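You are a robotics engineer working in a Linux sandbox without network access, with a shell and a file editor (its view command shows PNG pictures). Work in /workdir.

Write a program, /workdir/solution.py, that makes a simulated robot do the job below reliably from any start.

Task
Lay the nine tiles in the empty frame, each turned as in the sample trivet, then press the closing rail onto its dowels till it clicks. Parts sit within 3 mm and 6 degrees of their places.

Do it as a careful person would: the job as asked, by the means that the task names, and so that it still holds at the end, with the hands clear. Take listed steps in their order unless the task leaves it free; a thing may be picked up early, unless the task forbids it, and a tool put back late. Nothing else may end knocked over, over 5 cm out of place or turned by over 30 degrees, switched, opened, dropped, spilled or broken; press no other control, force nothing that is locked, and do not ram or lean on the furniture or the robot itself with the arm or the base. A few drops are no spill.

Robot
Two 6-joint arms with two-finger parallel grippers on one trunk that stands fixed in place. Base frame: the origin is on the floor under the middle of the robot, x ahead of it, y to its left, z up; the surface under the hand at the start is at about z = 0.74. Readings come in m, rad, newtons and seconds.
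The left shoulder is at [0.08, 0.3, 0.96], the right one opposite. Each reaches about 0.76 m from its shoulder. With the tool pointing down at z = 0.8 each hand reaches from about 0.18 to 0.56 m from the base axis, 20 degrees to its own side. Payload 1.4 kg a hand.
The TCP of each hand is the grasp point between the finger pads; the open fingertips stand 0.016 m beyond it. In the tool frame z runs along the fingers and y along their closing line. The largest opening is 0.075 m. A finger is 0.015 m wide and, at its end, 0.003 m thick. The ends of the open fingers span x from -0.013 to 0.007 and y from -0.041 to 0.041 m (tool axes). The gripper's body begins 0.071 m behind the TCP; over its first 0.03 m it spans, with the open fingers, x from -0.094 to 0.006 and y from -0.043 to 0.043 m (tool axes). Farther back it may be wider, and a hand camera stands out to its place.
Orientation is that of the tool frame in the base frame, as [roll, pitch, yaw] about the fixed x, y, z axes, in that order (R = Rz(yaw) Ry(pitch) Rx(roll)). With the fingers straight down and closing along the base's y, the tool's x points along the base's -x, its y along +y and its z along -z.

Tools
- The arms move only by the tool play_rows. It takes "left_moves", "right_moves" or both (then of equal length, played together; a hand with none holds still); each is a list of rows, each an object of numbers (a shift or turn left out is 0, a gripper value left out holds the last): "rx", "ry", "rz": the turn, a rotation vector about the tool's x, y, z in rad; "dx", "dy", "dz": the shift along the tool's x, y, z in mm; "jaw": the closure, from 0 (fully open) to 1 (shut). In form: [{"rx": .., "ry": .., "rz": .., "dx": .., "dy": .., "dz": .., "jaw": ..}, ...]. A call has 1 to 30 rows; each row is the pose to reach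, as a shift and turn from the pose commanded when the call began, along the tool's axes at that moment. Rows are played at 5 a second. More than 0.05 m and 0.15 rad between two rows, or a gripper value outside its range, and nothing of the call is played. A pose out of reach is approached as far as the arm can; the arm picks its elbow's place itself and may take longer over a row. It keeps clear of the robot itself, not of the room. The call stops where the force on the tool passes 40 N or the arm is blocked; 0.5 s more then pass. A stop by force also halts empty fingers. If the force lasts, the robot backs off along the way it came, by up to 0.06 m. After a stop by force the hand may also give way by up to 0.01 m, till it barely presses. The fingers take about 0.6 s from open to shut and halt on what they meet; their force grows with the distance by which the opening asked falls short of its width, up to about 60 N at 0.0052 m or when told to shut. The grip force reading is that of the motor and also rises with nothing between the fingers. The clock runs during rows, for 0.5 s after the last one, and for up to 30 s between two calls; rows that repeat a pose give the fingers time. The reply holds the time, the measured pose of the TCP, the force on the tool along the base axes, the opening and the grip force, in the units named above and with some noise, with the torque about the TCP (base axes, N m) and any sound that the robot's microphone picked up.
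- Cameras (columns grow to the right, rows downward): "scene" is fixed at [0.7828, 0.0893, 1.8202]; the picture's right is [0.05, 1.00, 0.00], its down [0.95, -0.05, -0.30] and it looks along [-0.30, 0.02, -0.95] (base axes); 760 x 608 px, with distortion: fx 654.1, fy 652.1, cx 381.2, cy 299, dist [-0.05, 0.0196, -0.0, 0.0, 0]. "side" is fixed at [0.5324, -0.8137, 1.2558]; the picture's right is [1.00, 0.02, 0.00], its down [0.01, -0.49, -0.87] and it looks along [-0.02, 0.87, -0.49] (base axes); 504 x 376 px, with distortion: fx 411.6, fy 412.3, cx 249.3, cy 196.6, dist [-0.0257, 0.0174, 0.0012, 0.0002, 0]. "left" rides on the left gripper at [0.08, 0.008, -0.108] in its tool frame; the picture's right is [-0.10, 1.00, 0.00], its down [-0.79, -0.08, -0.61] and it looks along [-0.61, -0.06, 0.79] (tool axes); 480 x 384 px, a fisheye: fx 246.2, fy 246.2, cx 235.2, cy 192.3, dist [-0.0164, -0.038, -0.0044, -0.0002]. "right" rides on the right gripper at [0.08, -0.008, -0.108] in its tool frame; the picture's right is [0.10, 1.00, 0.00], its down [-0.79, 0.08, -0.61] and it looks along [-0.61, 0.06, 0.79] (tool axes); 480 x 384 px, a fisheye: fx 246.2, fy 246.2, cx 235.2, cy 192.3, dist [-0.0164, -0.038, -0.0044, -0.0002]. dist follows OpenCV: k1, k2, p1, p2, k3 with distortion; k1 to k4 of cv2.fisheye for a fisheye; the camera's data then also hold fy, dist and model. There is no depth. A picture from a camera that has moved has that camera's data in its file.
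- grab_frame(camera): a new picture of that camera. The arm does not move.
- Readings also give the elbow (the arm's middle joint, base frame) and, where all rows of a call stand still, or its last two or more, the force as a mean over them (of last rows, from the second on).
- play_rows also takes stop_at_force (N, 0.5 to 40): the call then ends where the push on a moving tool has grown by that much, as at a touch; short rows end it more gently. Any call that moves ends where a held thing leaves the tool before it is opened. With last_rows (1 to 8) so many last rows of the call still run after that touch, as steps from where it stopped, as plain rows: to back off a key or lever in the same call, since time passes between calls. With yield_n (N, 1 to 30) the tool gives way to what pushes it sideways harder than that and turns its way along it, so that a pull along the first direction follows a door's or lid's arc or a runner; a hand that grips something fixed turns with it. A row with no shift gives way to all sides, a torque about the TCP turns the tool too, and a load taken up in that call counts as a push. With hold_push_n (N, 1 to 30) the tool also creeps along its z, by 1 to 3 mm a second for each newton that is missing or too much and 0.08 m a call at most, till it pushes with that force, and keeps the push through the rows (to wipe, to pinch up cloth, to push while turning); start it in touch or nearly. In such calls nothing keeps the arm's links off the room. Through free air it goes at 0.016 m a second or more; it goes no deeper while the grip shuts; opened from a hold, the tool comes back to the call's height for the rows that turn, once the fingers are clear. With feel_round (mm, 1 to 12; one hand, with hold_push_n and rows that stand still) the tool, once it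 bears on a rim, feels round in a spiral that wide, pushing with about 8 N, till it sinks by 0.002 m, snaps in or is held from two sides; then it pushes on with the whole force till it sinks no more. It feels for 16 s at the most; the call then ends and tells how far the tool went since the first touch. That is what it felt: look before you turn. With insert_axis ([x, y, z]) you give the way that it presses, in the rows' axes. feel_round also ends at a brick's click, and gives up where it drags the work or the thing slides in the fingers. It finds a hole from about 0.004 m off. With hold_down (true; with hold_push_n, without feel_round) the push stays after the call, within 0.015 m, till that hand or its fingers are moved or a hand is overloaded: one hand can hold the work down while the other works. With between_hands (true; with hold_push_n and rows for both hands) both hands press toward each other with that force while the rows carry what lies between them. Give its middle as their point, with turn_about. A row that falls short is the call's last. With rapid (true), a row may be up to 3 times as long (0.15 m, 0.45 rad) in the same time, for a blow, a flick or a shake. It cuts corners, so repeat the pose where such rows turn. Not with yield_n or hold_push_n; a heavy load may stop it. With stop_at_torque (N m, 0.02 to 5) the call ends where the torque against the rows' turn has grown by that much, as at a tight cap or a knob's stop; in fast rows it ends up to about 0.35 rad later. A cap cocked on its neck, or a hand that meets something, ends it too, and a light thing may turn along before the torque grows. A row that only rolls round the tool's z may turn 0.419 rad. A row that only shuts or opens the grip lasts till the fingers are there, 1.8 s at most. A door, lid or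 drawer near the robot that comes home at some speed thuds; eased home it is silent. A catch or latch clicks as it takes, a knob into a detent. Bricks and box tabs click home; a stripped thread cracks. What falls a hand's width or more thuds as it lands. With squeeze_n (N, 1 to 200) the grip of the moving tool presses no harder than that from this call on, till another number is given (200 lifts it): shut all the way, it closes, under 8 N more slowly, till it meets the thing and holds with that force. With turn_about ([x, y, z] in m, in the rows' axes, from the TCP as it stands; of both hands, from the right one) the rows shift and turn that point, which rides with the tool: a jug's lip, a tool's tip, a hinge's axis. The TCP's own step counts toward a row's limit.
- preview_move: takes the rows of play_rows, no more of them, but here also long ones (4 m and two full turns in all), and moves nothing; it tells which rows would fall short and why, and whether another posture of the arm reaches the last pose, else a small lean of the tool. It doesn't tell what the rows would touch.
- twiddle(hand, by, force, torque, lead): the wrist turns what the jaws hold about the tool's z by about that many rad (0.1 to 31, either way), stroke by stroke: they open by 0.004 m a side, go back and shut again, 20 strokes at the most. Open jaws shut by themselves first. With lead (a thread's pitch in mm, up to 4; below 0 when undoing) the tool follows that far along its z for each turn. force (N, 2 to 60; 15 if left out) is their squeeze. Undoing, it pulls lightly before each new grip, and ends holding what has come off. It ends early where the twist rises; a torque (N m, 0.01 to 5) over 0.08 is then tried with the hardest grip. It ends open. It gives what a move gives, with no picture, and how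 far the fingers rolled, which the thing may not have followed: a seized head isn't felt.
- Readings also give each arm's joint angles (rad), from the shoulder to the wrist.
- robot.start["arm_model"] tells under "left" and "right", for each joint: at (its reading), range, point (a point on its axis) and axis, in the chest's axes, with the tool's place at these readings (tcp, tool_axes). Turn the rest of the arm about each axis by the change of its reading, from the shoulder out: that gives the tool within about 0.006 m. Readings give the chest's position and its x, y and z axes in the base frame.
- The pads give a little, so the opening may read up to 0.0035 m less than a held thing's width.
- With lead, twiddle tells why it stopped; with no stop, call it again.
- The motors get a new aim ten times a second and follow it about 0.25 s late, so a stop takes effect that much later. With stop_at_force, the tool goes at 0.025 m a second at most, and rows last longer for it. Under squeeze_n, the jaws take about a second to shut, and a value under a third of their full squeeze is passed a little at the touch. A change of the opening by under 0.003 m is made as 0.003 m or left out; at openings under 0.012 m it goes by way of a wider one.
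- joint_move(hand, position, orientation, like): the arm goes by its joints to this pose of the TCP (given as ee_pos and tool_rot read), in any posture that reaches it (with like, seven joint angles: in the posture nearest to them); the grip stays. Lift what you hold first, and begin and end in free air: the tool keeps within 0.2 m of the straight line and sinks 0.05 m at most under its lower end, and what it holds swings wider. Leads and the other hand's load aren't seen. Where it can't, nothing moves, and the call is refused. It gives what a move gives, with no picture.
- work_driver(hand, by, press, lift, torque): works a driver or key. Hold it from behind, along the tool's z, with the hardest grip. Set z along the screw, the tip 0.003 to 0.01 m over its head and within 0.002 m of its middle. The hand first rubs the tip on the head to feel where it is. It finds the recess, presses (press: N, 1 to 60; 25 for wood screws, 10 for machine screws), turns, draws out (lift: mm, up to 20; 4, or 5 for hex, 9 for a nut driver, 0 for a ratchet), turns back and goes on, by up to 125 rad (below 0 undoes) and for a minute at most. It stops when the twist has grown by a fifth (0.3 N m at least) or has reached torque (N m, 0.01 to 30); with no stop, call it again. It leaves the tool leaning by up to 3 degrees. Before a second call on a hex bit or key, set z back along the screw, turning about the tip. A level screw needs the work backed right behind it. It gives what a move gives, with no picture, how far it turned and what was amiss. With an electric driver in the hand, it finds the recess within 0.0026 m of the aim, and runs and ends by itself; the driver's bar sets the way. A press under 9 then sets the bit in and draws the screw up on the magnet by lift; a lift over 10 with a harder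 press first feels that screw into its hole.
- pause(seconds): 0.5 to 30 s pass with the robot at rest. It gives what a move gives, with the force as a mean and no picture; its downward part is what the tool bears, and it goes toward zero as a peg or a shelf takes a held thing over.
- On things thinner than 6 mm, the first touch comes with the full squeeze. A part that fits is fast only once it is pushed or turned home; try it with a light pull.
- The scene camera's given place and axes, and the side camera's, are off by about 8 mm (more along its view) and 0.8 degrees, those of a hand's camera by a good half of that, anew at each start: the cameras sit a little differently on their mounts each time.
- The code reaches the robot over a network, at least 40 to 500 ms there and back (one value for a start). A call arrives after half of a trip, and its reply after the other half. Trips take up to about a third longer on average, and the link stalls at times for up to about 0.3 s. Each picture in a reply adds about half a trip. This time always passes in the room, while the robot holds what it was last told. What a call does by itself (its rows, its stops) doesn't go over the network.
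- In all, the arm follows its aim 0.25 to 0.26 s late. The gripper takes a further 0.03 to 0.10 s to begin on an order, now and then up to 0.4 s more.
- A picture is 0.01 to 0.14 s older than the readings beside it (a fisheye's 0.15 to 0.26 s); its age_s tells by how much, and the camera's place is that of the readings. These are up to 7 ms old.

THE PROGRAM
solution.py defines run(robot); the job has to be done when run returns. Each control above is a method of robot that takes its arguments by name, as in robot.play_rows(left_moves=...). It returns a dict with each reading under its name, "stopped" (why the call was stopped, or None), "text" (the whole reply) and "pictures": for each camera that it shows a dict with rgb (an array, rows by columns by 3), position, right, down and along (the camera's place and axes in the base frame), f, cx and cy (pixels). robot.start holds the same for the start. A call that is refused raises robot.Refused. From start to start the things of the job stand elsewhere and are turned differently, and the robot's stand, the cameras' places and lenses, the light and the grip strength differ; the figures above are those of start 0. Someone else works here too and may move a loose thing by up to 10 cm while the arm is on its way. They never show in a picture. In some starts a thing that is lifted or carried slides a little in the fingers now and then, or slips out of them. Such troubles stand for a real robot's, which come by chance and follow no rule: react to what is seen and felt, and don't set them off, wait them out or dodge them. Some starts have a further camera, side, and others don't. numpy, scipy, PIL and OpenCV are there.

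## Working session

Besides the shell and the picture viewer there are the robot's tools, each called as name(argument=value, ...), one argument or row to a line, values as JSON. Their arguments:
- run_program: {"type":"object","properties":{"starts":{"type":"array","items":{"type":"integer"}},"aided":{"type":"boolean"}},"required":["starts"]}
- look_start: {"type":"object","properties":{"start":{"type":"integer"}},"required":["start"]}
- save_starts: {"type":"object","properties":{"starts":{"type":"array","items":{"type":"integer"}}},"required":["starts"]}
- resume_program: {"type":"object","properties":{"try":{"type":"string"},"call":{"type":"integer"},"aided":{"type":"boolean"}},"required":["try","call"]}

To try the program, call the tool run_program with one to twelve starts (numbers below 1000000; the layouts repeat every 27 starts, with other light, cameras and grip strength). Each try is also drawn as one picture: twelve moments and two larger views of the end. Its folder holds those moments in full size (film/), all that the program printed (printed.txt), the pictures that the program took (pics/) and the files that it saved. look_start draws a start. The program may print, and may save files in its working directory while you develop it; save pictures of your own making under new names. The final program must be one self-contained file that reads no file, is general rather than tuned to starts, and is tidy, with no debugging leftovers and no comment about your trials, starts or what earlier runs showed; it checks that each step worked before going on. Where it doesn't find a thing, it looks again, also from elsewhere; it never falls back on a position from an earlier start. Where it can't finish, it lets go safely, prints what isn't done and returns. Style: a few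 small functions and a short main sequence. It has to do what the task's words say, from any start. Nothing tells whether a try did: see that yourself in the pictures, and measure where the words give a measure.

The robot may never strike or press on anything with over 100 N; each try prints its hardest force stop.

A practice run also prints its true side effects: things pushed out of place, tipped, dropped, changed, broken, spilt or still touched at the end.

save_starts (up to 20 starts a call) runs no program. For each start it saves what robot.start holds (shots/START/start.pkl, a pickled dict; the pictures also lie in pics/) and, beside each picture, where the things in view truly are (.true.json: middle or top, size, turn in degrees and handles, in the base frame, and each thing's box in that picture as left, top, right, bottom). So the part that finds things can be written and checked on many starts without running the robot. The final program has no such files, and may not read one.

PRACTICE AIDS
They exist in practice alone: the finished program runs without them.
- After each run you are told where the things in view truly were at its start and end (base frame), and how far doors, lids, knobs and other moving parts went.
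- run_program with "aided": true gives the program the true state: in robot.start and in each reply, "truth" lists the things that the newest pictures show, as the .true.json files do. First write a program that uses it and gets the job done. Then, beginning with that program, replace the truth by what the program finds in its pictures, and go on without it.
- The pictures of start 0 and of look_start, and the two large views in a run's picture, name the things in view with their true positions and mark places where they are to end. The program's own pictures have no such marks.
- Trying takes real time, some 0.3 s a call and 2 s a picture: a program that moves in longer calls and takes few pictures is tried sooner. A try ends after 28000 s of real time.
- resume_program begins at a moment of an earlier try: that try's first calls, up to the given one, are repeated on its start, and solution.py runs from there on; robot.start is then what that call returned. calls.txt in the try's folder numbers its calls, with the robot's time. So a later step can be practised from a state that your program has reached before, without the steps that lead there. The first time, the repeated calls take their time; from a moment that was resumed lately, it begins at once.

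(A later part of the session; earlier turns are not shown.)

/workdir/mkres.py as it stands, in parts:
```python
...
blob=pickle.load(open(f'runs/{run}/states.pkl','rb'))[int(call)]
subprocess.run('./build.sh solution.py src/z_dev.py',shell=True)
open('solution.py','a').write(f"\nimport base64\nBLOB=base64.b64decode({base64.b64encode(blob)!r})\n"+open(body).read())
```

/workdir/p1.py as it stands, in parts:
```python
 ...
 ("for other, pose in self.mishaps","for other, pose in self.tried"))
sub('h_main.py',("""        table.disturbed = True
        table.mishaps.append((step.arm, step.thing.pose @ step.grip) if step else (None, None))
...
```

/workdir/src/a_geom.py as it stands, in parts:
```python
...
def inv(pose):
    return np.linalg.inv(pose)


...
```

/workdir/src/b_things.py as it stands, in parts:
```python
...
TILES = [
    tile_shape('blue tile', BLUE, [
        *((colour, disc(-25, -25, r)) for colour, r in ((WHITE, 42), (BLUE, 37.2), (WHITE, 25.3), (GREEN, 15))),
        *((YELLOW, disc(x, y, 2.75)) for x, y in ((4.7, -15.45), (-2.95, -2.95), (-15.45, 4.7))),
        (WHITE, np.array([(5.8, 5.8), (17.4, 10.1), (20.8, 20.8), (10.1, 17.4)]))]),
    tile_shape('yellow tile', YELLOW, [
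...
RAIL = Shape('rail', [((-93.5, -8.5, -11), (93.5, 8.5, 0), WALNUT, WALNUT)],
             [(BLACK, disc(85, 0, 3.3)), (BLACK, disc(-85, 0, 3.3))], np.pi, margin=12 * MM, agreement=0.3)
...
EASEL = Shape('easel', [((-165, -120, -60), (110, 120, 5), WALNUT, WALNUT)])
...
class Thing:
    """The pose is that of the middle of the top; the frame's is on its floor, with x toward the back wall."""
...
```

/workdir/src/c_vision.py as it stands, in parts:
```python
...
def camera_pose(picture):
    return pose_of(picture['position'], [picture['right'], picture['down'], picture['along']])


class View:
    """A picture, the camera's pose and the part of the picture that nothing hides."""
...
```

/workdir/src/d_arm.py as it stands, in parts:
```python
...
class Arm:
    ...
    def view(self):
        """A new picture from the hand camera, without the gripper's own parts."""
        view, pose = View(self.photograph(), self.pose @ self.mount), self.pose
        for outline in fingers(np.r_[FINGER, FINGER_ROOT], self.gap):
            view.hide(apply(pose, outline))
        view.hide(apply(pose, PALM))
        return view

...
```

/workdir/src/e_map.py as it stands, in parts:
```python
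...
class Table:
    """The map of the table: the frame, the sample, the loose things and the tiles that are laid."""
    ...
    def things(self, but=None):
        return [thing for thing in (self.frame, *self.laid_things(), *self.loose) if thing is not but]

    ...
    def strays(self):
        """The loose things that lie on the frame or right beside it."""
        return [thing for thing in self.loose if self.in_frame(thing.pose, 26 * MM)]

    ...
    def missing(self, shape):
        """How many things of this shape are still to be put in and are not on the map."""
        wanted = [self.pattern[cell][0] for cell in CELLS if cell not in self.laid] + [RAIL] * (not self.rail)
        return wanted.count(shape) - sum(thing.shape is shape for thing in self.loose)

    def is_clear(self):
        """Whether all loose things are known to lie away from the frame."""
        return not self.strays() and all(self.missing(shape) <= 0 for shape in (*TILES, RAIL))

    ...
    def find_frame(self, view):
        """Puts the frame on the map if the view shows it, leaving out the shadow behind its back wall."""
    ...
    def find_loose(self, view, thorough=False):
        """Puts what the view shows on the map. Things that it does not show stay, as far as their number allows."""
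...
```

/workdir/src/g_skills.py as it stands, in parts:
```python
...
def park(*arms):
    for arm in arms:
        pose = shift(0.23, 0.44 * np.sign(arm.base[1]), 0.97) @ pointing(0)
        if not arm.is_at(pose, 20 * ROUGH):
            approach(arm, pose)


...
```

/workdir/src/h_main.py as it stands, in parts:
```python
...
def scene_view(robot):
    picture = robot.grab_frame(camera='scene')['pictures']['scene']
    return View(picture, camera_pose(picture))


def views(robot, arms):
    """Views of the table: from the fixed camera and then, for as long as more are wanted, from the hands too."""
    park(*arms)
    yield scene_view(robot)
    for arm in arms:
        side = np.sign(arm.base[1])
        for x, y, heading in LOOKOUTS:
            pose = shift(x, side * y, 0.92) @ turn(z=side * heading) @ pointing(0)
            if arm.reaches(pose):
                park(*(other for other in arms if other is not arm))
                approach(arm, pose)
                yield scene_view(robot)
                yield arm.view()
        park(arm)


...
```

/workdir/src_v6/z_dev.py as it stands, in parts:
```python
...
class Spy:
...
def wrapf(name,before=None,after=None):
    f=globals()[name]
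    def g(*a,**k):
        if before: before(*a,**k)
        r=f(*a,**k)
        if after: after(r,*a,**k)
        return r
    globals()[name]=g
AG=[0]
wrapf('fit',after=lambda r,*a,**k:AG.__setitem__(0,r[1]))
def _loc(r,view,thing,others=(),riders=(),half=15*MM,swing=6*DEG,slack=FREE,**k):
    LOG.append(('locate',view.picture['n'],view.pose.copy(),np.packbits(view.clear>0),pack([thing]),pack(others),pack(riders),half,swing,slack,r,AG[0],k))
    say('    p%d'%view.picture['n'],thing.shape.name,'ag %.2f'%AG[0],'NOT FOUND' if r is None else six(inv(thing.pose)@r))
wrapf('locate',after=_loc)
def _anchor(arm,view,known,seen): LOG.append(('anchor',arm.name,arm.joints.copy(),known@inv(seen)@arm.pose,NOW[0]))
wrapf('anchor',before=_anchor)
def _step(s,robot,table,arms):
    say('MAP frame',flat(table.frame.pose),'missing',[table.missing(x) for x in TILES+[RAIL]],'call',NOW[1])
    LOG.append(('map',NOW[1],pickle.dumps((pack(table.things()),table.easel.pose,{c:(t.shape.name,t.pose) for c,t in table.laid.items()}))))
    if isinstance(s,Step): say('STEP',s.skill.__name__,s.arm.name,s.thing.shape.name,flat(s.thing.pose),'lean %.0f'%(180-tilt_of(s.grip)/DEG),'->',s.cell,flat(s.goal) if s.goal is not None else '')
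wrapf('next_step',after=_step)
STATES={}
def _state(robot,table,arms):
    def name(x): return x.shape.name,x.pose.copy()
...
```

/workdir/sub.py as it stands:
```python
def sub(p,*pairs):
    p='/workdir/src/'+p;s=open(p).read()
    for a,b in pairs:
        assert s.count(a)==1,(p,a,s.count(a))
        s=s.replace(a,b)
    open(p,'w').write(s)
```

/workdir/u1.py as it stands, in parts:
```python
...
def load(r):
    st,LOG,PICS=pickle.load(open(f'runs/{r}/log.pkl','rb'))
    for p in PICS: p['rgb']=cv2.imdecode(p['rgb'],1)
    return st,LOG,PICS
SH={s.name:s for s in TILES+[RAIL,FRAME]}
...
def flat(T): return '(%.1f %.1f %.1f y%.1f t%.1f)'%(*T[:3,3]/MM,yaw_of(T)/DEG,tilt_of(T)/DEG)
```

```bash
cd /workdir && cat t9.py u1.py lib.py sub.py; cat u2.py | head -40; cat u3.py | head -40
```

```text
exec(open('u3.py').read().split("if __name__")[0])
for s in map(int,sys.argv[1:]) if sys.argv[1:] else range(27):
    st,arms,tb=setup(s)
    out=[];t0=time.time()
    for i in range(45):
        step=closing_step(tb,arms) or mending_step(tb,arms) or moving_step(tb,arms)
        if not isinstance(step,Step):
            out.append('STUCK '+str([(x.shape.name[0],(x.pose[:2,3]*1e3).round()) for x in tb.loose])+str(tb.open_cells()));break
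        k=step.skill.__name__
        out.append(step.arm.name[0]+dict(lay_tile='*',set_rail='=',put_down='',drag='D',push_home='p',spread_row='s',press_rail='P')[k]+'%.0f'%((180-tilt_of(step.grip)/DEG)/10))
        if k=='press_rail': break
        if k in('lay_tile','set_rail'):
            step.thing.pose=tb.frame.pose@shift(5*MM*(k=='lay_tile'))@step.goal;tb.adopt(step.thing,step.cell)
        elif k=="push_home": tb.laid[step.cell].pose[0,3]=ROW_STOPS[step.cell[0]]
        elif k=='spread_row':
            for c in(1,-1): tb.laid[step.cell[0],c].pose[1,3]=c*.0515
        else:
            if k=='drag': out.append(str((step.thing.pose[:2,3]/MM).round())+str((step.goal[:2,3]/MM).round()))
            step.thing.pose=step.goal
    print(s,len(out),' '.join(out),'%.0fs'%(time.time()-t0),flush=True)
exec(open('lib.py').read())
def load(r):
    st,LOG,PICS=pickle.load(open(f'runs/{r}/log.pkl','rb'))
    for p in PICS: p['rgb']=cv2.imdecode(p['rgb'],1)
    return st,LOG,PICS
SH={s.name:s for s in TILES+[RAIL,FRAME]}
def un(l): return [Thing(SH[n],p) for n,p in l]
def view_of(e,PICS):
    v=View(PICS[e[1]],e[2].copy());v.clear=np.unpackbits(e[3])[:v.clear.size].reshape(v.clear.shape).astype(np.float32);return v
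def six(T): return '[%.1f %.1f %.1f | %.1f %.1f %.1f]'%tuple(twist(T)/[MM,MM,MM,DEG,DEG,DEG])
def flat(T): return '(%.1f %.1f %.1f y%.1f t%.1f)'%(*T[:3,3]/MM,yaw_of(T)/DEG,tilt_of(T)/DEG)
import pickle,glob,json,time,sys
for _f in sorted(glob.glob('/workdir/src/[a-y]_*.py')): exec(compile(open(_f).read(),_f,'exec'))
np.set_printoptions(precision=1,suppress=True,linewidth=200)
def overlay(view,things,z=2,col=(0,255,0)):
    im=cv2.resize(view.picture['rgb'],None,fx=z,fy=z,interpolation=cv2.INTER_CUBIC)
    m=cv2.resize(view.clear,None,fx=z,fy=z)<.5; im[m]=(im[m]*[1,.7,.7]).astype(np.uint8)
    for t in things:
        P=apply(t.pose,t.shape.points);ok=cast(view.pose[:3,3],P-view.pose[:3,3],things)[1]>.995
        for p in view.pixels(P[ok]): cv2.circle(im,tuple(np.clip((p+.5)*z*16-8,-1e5,1e5).astype(int)),10,col,-1,cv2.LINE_AA,4)
    return im
def sheet(ims,n,name='v/a.png'):
    h=max(i.shape[0] for i in ims);w=max(i.shape[1] for i in ims)
    ims=[np.pad(i,((0,h-i.shape[0]),(0,w-i.shape[1]),(0,0))) for i in ims];ims+=[ims[0]*0]*(-len(ims)%n)
    cv2.imwrite(name,np.vstack([np.hstack(ims[i:i+n]) for i in range(0,len(ims),n)])[:,:,::-1])
def truth_of(s):
    T={}
    for f in sorted(glob.glob(f'shots/{s}/pics/*.true.json')):
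        for t in json.load(open(f))['things']: T[(t['name'],tuple(t['centre']))]=t
    return list(T.values())
def sub(p,*pairs):
    p='/workdir/src/'+p;s=open(p).read()
    for a,b in pairs:
        assert s.count(a)==1,(p,a,s.count(a))
        s=s.replace(a,b)
    open(p,'w').write(s)
exec(open('u1.py').read())
import re,collections
from scipy.optimize import differential_evolution
G=[];B=[];GJ=[];BJ=[]
for r in ('014_start1','014_start2'):
    st,out=pickle.load(open(f'runs/{r}/log.pkl','rb'))
    class R: start=st
    A={h:Arm(R,h) for h in('right','left')}
    for h,path,t in out:
        m=re.search(r'fall short: rows? (\d+)',t);k=int(m.group(1))-1 if m else len(path)
        G+=[A[h].chain(j)[0] for j in path[:k]];GJ+=path[:k]
        if m and 'body' in t:
            T=A[h].chain(path[k])[0]
            if norm(apply(T,[.088,0,-.119])[:2]-A[h].base[:2])>.095: B.append(T)
G,B=map(np.array,(G,B))
def balls(p): return MM*np.array([(0,40,15,p[0]),(0,-40,15,p[0]),(p[1],0,-119,p[2]),(p[3],p[4],p[5],p[6]),(p[3],-p[4],p[5],p[6]),(0,p[7],-70,p[8]),(0,-p[7],-70,p[8])])
def rm(T,p):
    b=balls(p)
    P=np.einsum('nij,kj->nki',T[:,:3,:3],b[:,:3])+T[:,None,:3,3]
    o=np.stack([P[...,0]-.145,np.abs(P[...,1])-.45,P[...,2]-.81],-1)
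    return (norm(np.maximum(o,0))+np.minimum(o.max(-1),0)-b[:,3]).min(1)/MM
def cost(p): return np.clip(1-rm(G,p),0,8).sum()+3*np.clip(1+rm(B,p),0,30).sum()
for seed in (0,1):
  r=differential_evolution(cost,[(10,70),(60,100),(20,90),(-120,-20),(0,70),(-130,-40),(20,110),(0,80),(10,70)],seed=seed,maxiter=150,popsize=10)
  print(r.x,r.fun);print(np.sort(rm(G,r.x))[:30]);print(np.sort(rm(B,r.x))[::-1][:20],len(B))
exec(open('u1.py').read())
def setup(s):
    st=pickle.load(open(f'shots/{s}/start.pkl','rb'));T=truth_of(s)
    class R: start=st
    arms=[Arm(R,h) for h in('right','left')];tb=Table()
    for t in T:
        for sh in TILES+[RAIL]:
            if sh.name in t['name']: tb.loose.append(Thing(sh,shift(*t['centre'][:2],.7505)@turn(z=t['yaw']*DEG)))
    try: fx,fy,tb.pattern=pickle.load(open(f'shots/{s}/fp.pkl','rb'));tb.pattern={c:(SH[n],k) for c,(n,k) in tb.pattern.items()}
    except FileNotFoundError:
        c=st['pictures']['scene'];v=View(c,camera_pose(c));tb.find_frame(v)
        p,tb.pattern=read_sample(v,shift(.25,0,.12)@tb.frame.pose@turn(y=-EASEL_TILT))
        f=tb.frame.pose;fx=.48 if f[0,3]<.512 else .53;fy=round(f[1,3]/.05)*.05
        for t in T:
            if 'frame' in t['name']: fx,fy=t['centre'][:2]
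        pickle.dump((fx,fy,{c:(x.name,k) for c,(x,k) in tb.pattern.items()}),open(f'shots/{s}/fp.pkl','wb'))
    tb.frame=Thing(FRAME,shift(fx,fy,.7505));tb.easel=Thing(EASEL,shift(fx+.28,fy,.872)@turn(y=-EASEL_TILT))
    return st,arms,tb
if __name__=='__main__':
  for s in range(27):
    st,arms,tb=setup(s);out=[]
    for x in tb.loose:
        if not holds_at(tb,arms,x,x.pose):
            a=min(arms,key=lambda a:norm(x.pose[:2,3]-a.base[:2]));d=x.pose[:2,3]-a.base[:2]
            out.append('%s(%.0f,%.0f) r%.0f off%.0f'%(x.shape.name[0],*x.pose[:2,3]/MM,norm(d)/MM,wrap(yaw_of(x.pose)-np.arctan2(d[1],d[0]),QUARTER if x.shape is not RAIL else np.pi)/DEG))
    print(s,len(tb.loose),tb.frame.pose[:2,3]*1e3,out,flush=True)
```

```bash
cd /workdir && cat > /tmp/e3.py <<'E'
import sys; sys.path.insert(0,'/workdir')
from sub import sub
sub('h_main.py',("""                yield scene_view(robot)
                yield arm.view()
        park(arm)""","""                yield from [scene_view(robot), arm.view()]
        park(arm)"""))
sub('z_dev.py',("wrapf('locate',after=_loc)","""wrapf('locate',after=_loc)
def _seek(r,table,view,thing,half,swing): _loc(r,view,thing,table.things(thing),half=half,swing=swing)
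wrapf('seek',after=_seek)
_bo=best_of
def best_of(found,least):
    L=[]
    def g():
        for f in found: L.append(f);yield f
    r=_bo(g(),least);AG[0]=next((a for p,a in L if p is r),max([0]+[a for p,a in L]));return r"""),
("wrapf('fit',after=lambda r,*a,**k:AG.__setitem__(0,r[1]))\n",""))
E
python3 /tmp/e3.py; ./build.sh /tmp/f.py; awk 'length>120{print FILENAME": "FNR}' src/[a-y]_*.py; (timeout 560 python3 t9.py 0 1 2 3 4 5 6 7 8 9 10 11 12 13 > /tmp/o1 2>&1 &  timeout 560 python3 t9.py 14 15 16 17 18 19 20 21 22 23 24 25 26 > /tmp/o2 2>&1; wait); cat /tmp/o1 /tmp/o2
```

```text
0 22 l*2 r2 l*2 ls2 r2 l*2 lp3 r*2 l1 l*2 ls2 l*2 lp3 l*2 l*2 ls2 lD4 [701. 374.][571. 374.] l*2 lp3 r=1 lP0 8s
1 21 r*2 l2 r*2 rs2 r*2 rp3 r*2 l2 r*2 rs2 r*0 rp3 l*3 l2 r*1 rs2 r4 l*3 rp3 r=2 rP0 12s
2 18 r*2 l*4 rs2 r*2 rp3 r*2 r2 l*2 rs2 l*4 rp3 r*3 l*2 rs2 l*2 rp3 r=0 rP0 6s
3 17 l*2 r*3 rs2 r*1 rp3 r*2 r*2 rs2 l*2 rp3 l*2 l*2 rs2 r*2 rp3 r=0 rP0 3s
4 19 r*2 l*4 rs2 r*3 rp3 r*2 l2 r*1 rs2 l*2 rp3 l*2 l*2 rs2 r3 l*2 rp3 r=0 rP0 5s
5 22 r*3 l2 r*2 rs3 r2 r*2 rp3 r*4 r4 l*3 rs2 r*2 rp3 l2 r*2 l2 r*2 rs2 l*3 rp3 r=0 rP0 14s
6 18 l*4 l*4 rs2 r*1 rp3 r*1 r*2 rs2 l*2 rp3 l*2 r3 r*1 rs2 l*2 rp3 r=0 rP0 6s
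7 20 r*2 r*3 rs2 r2 r*1 rp3 r*4 r*2 rs2 r*2 rp3 r3 r*1 l3 r*0 rs2 r*2 rp3 r=0 rP0 9s
8 19 l*2 r2 r*2 rs3 l2 r*2 rp3 r*3 r*2 rs2 l*4 rp3 l*2 l*1 rs2 r*2 rp3 r=0 rP0 8s
9 19 l*2 r*2 rs2 r*2 rp3 r*3 l2 r*1 rs2 l*4 rp3 l*2 r1 r*2 rs2 r*2 rp3 r=0 rP0 9s
10 21 r*3 l2 r*2 rs2 r*2 rp3 r*2 r3 r*0 rs2 r*4 rp3 r*2 rD4 [654.  54.][532.  98.] l*2 rs2 l*3 rp3 r=0 rP0 11s
11 18 r*4 r*3 rs3 r*2 rp3 r*4 l*3 rs2 l*4 rp3 r*2 r*3 rs2 l2 r*2 rp3 r=0 rP0 4s
12 18 r*3 r*2 rs3 r*2 rp3 l*4 l*2 rs2 l*3 rp3 r*2 l4 r*2 rs2 r*2 rp3 r=0 rP0 5s
13 18 l*4 r*2 rs2 r*2 rp3 r*2 r*2 rs2 l*2 rp3 l*3 l*2 rs2 l2 r*2 rp3 r=0 rP0 5s
14 26 r*2 r2 r*3 rs3 r*2 rp3 l*3 r3 r2 r*2 rs2 r*2 rp3 l2 r*2 rD4 [ 719. -259.][ 597. -303.] r2 r*2 rs2 rD4 [680. -16.][580.  68.] l*3 rp3 r=0 rP0 14s
15 18 r*2 l*2 ls2 l*2 lp3 l*2 l*2 ls2 l*2 lp3 l*2 l4 l*1 ls2 r*1 lp3 r=2 lP0 4s
16 21 r*2 l*3 rs2 r*1 rp3 l*2 r*2 rs2 l*3 rp3 r*3 lD3 [672. 157.][572. 241.] l2 r*2 rs2 l2 r*1 rp3 r=0 rP0 8s
17 22 l*2 r1 r*2 rs3 r*2 rp3 r*3 l*2 rs2 l*2 rp3 l*2 r*2 rs2 lD4 [703. 245.][581. 289.] l2 r*2 rp3 r4 l=0 rP0 9s
18 18 l*2 l2 r*2 ls2 r*4 lp3 l*2 l*4 ls2 l*2 lp3 l*2 l*3 ls2 r*2 lp3 r=1 lP0 4s
19 24 r*3 l2 r*2 rs3 r*2 rp3 r*2 l2 r*2 rs2 r*2 rp3 l*3 lD5 [766. 157.][644. 201.] l4 r*2 rs2 rD4 [ 745. -374.][ 615. -374.] r*2 rp3 r=0 rP0 11s
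20 17 l*2 l*2 ls2 r*3 lp3 l*2 r*2 ls2 l*3 lp3 r*2 l*1 ls2 l*2 lp3 r=2 lP0 4s
21 23 l*2 r2 l*2 ls2 r*3 lp3 l*2 r*3 ls2 l*2 lp3 l*2 lD4 [728. 277.][598. 277.] l2 l*2 ls2 l*2 lp3 rD2 [ 680. -173.][ 558. -217.] r=1 lP0 9s
22 19 l*2 l*2 ls2 l*2 lp3 r*2 l2 l*2 ls2 l*2 lp3 r*4 l*0 ls2 r4 r*2 lp3 r=1 lP0 6s
23 27 r*2 r2 r*2 rs2 r2 r*2 rp3 r*2 rD2 [ 691. -343.][ 569. -299.] r*2 rs2 rD4 [681. -23.][559.  21.] r*3 rp3 r*2 r2 r*1 rs2 lD4 [737. 145.][615. 189.] l2 r*2 rp3 r=0 rP0 14s
24 18 l*2 r*2 rs2 r*2 rp3 r*3 l*3 rs2 l*2 rp3 r*2 l2 r*2 rs2 l*3 rp3 r=0 rP0 4s
25 21 l*2 r*2 rs2 r*2 rp3 l*2 l2 r*2 rs2 l*4 rp3 l*4 l2 r*2 rs2 rD4 [ 719. -332.][ 589. -332.] r*2 rp3 r=0 rP0 8s
26 19 r*2 l2 r*2 rs2 l*4 rp3 r*2 r*2 rs2 r*2 rp3 r*2 l4 r*1 rs2 l*2 rp3 r=0 rP0 7s
```

```bash
cd /workdir && cat > t39.py <<'E'
exec(open('u1.py').read())
r=sys.argv[1]
st,LOG,PICS=load(r);S=pickle.load(open(f'runs/{r}/states.pkl','rb'))
def table_of(blob):
    A,f,e,p,lo,la,r=pickle.loads(blob)
    T=lambda x:Thing(SH[x[0]],x[1])
    t=Table();t.frame=T(f);t.easel=Thing(EASEL,e);t.pattern={c:(SH[n],k) for c,(n,k) in p.items()};t.loose=[T(x) for x in lo];t.laid={c:T(x) for c,x in la.items()};t.rail=r and T(r)
    return t
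keys=sorted(S)
for k in keys[-int(sys.argv[2]):]:
    p=next((p for p in PICS if p['call']>k and p['model']!='fisheye'),None)
    if p is None: continue
    for th in (False,True):
        t=table_of(S[k]);v=View(p,camera_pose(p));t0=time.time();t.find_frame(v);t.find_loose(v,th)
        print(k,p['n'],th,[t.missing(s) for s in TILES+[RAIL]],[(x.shape.name[0],flat(inv(t.frame.pose)@x.pose)) for x in t.strays()],t.is_clear(),'%.1fs'%(time.time()-t0))
E
timeout 250 python3 t39.py 024_start72 2; timeout 200 python3 t39.py 024_start84 3; grep TRUTH runs/024_start72/printed.txt | tail -2 | cut -c1-400
```

```text
741 256 False [0, 1, 0, 0] [] False 2.1s
741 256 True [0, 0, 0, 0] [('y', '(11.9 108.2 1.0 y-179.5 t0.0)')] False 2.3s
775 274 False [0, 1, 0, 0] [] False 2.0s
775 274 True [0, 0, 0, 0] [('y', '(11.9 108.1 1.0 y-179.4 t0.0)')] False 2.3s
1186 314 False [0, 0, 0, 0] [] True 2.1s
1186 314 True [0, 0, 0, 0] [] True 2.3s
1325 348 False [0, 0, 0, 0] [] True 2.0s
1325 348 True [0, 0, 0, 0] [] True 2.3s
1474 382 False [0, 0, 0, 0] [] True 2.0s
1474 382 True [0, 0, 0, 0] [] True 2.4s
 1668 TRUTH [('g', 11, -15, 6, -1.0, 0), ('y', 62, -16, 6, -90.0, 0), ('b', 62, 35, 6, 0.0, 0), ('y', 12, -67, 6, -180.0, 0), ('b', 62, -67, 6, -90.0, 0), ('y', 12, 36, 6, 0.0, 0), ('b', -38, 36, 6, 90.0, 0), ('y', 23, 88, 8, 180.0, 32), ('b', -39, -67, 6, 180.0, 0), ('e', 11, -16, 0, -90.0, 0)]
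 1782 TRUTH [('g', 12, -15, 6, -1.0, 0), ('y', 63, -16, 6, -90.0, 0), ('b', 63, 35, 6, 0.0, 0), ('y', 13, -67, 6, -180.0, 0), ('b', 63, -67, 6, -90.0, 0), ('y', 13, 36, 6, 0.0, 0), ('b', -37, 36, 6, 90.0, 0), ('y', 24, 88, 8, 180.0, 32), ('b', -38, -67, 6, 180.0, 0), ('e', 12, -16, 0, -90.0, 0)]
```

```bash
cd /workdir && cp -r src src_v7 && ./build.sh solution.py src/z_dev.py x4.py && python3 -c "import ast;ast.parse(open('solution.py').read())"
```

```text
(no output)
```

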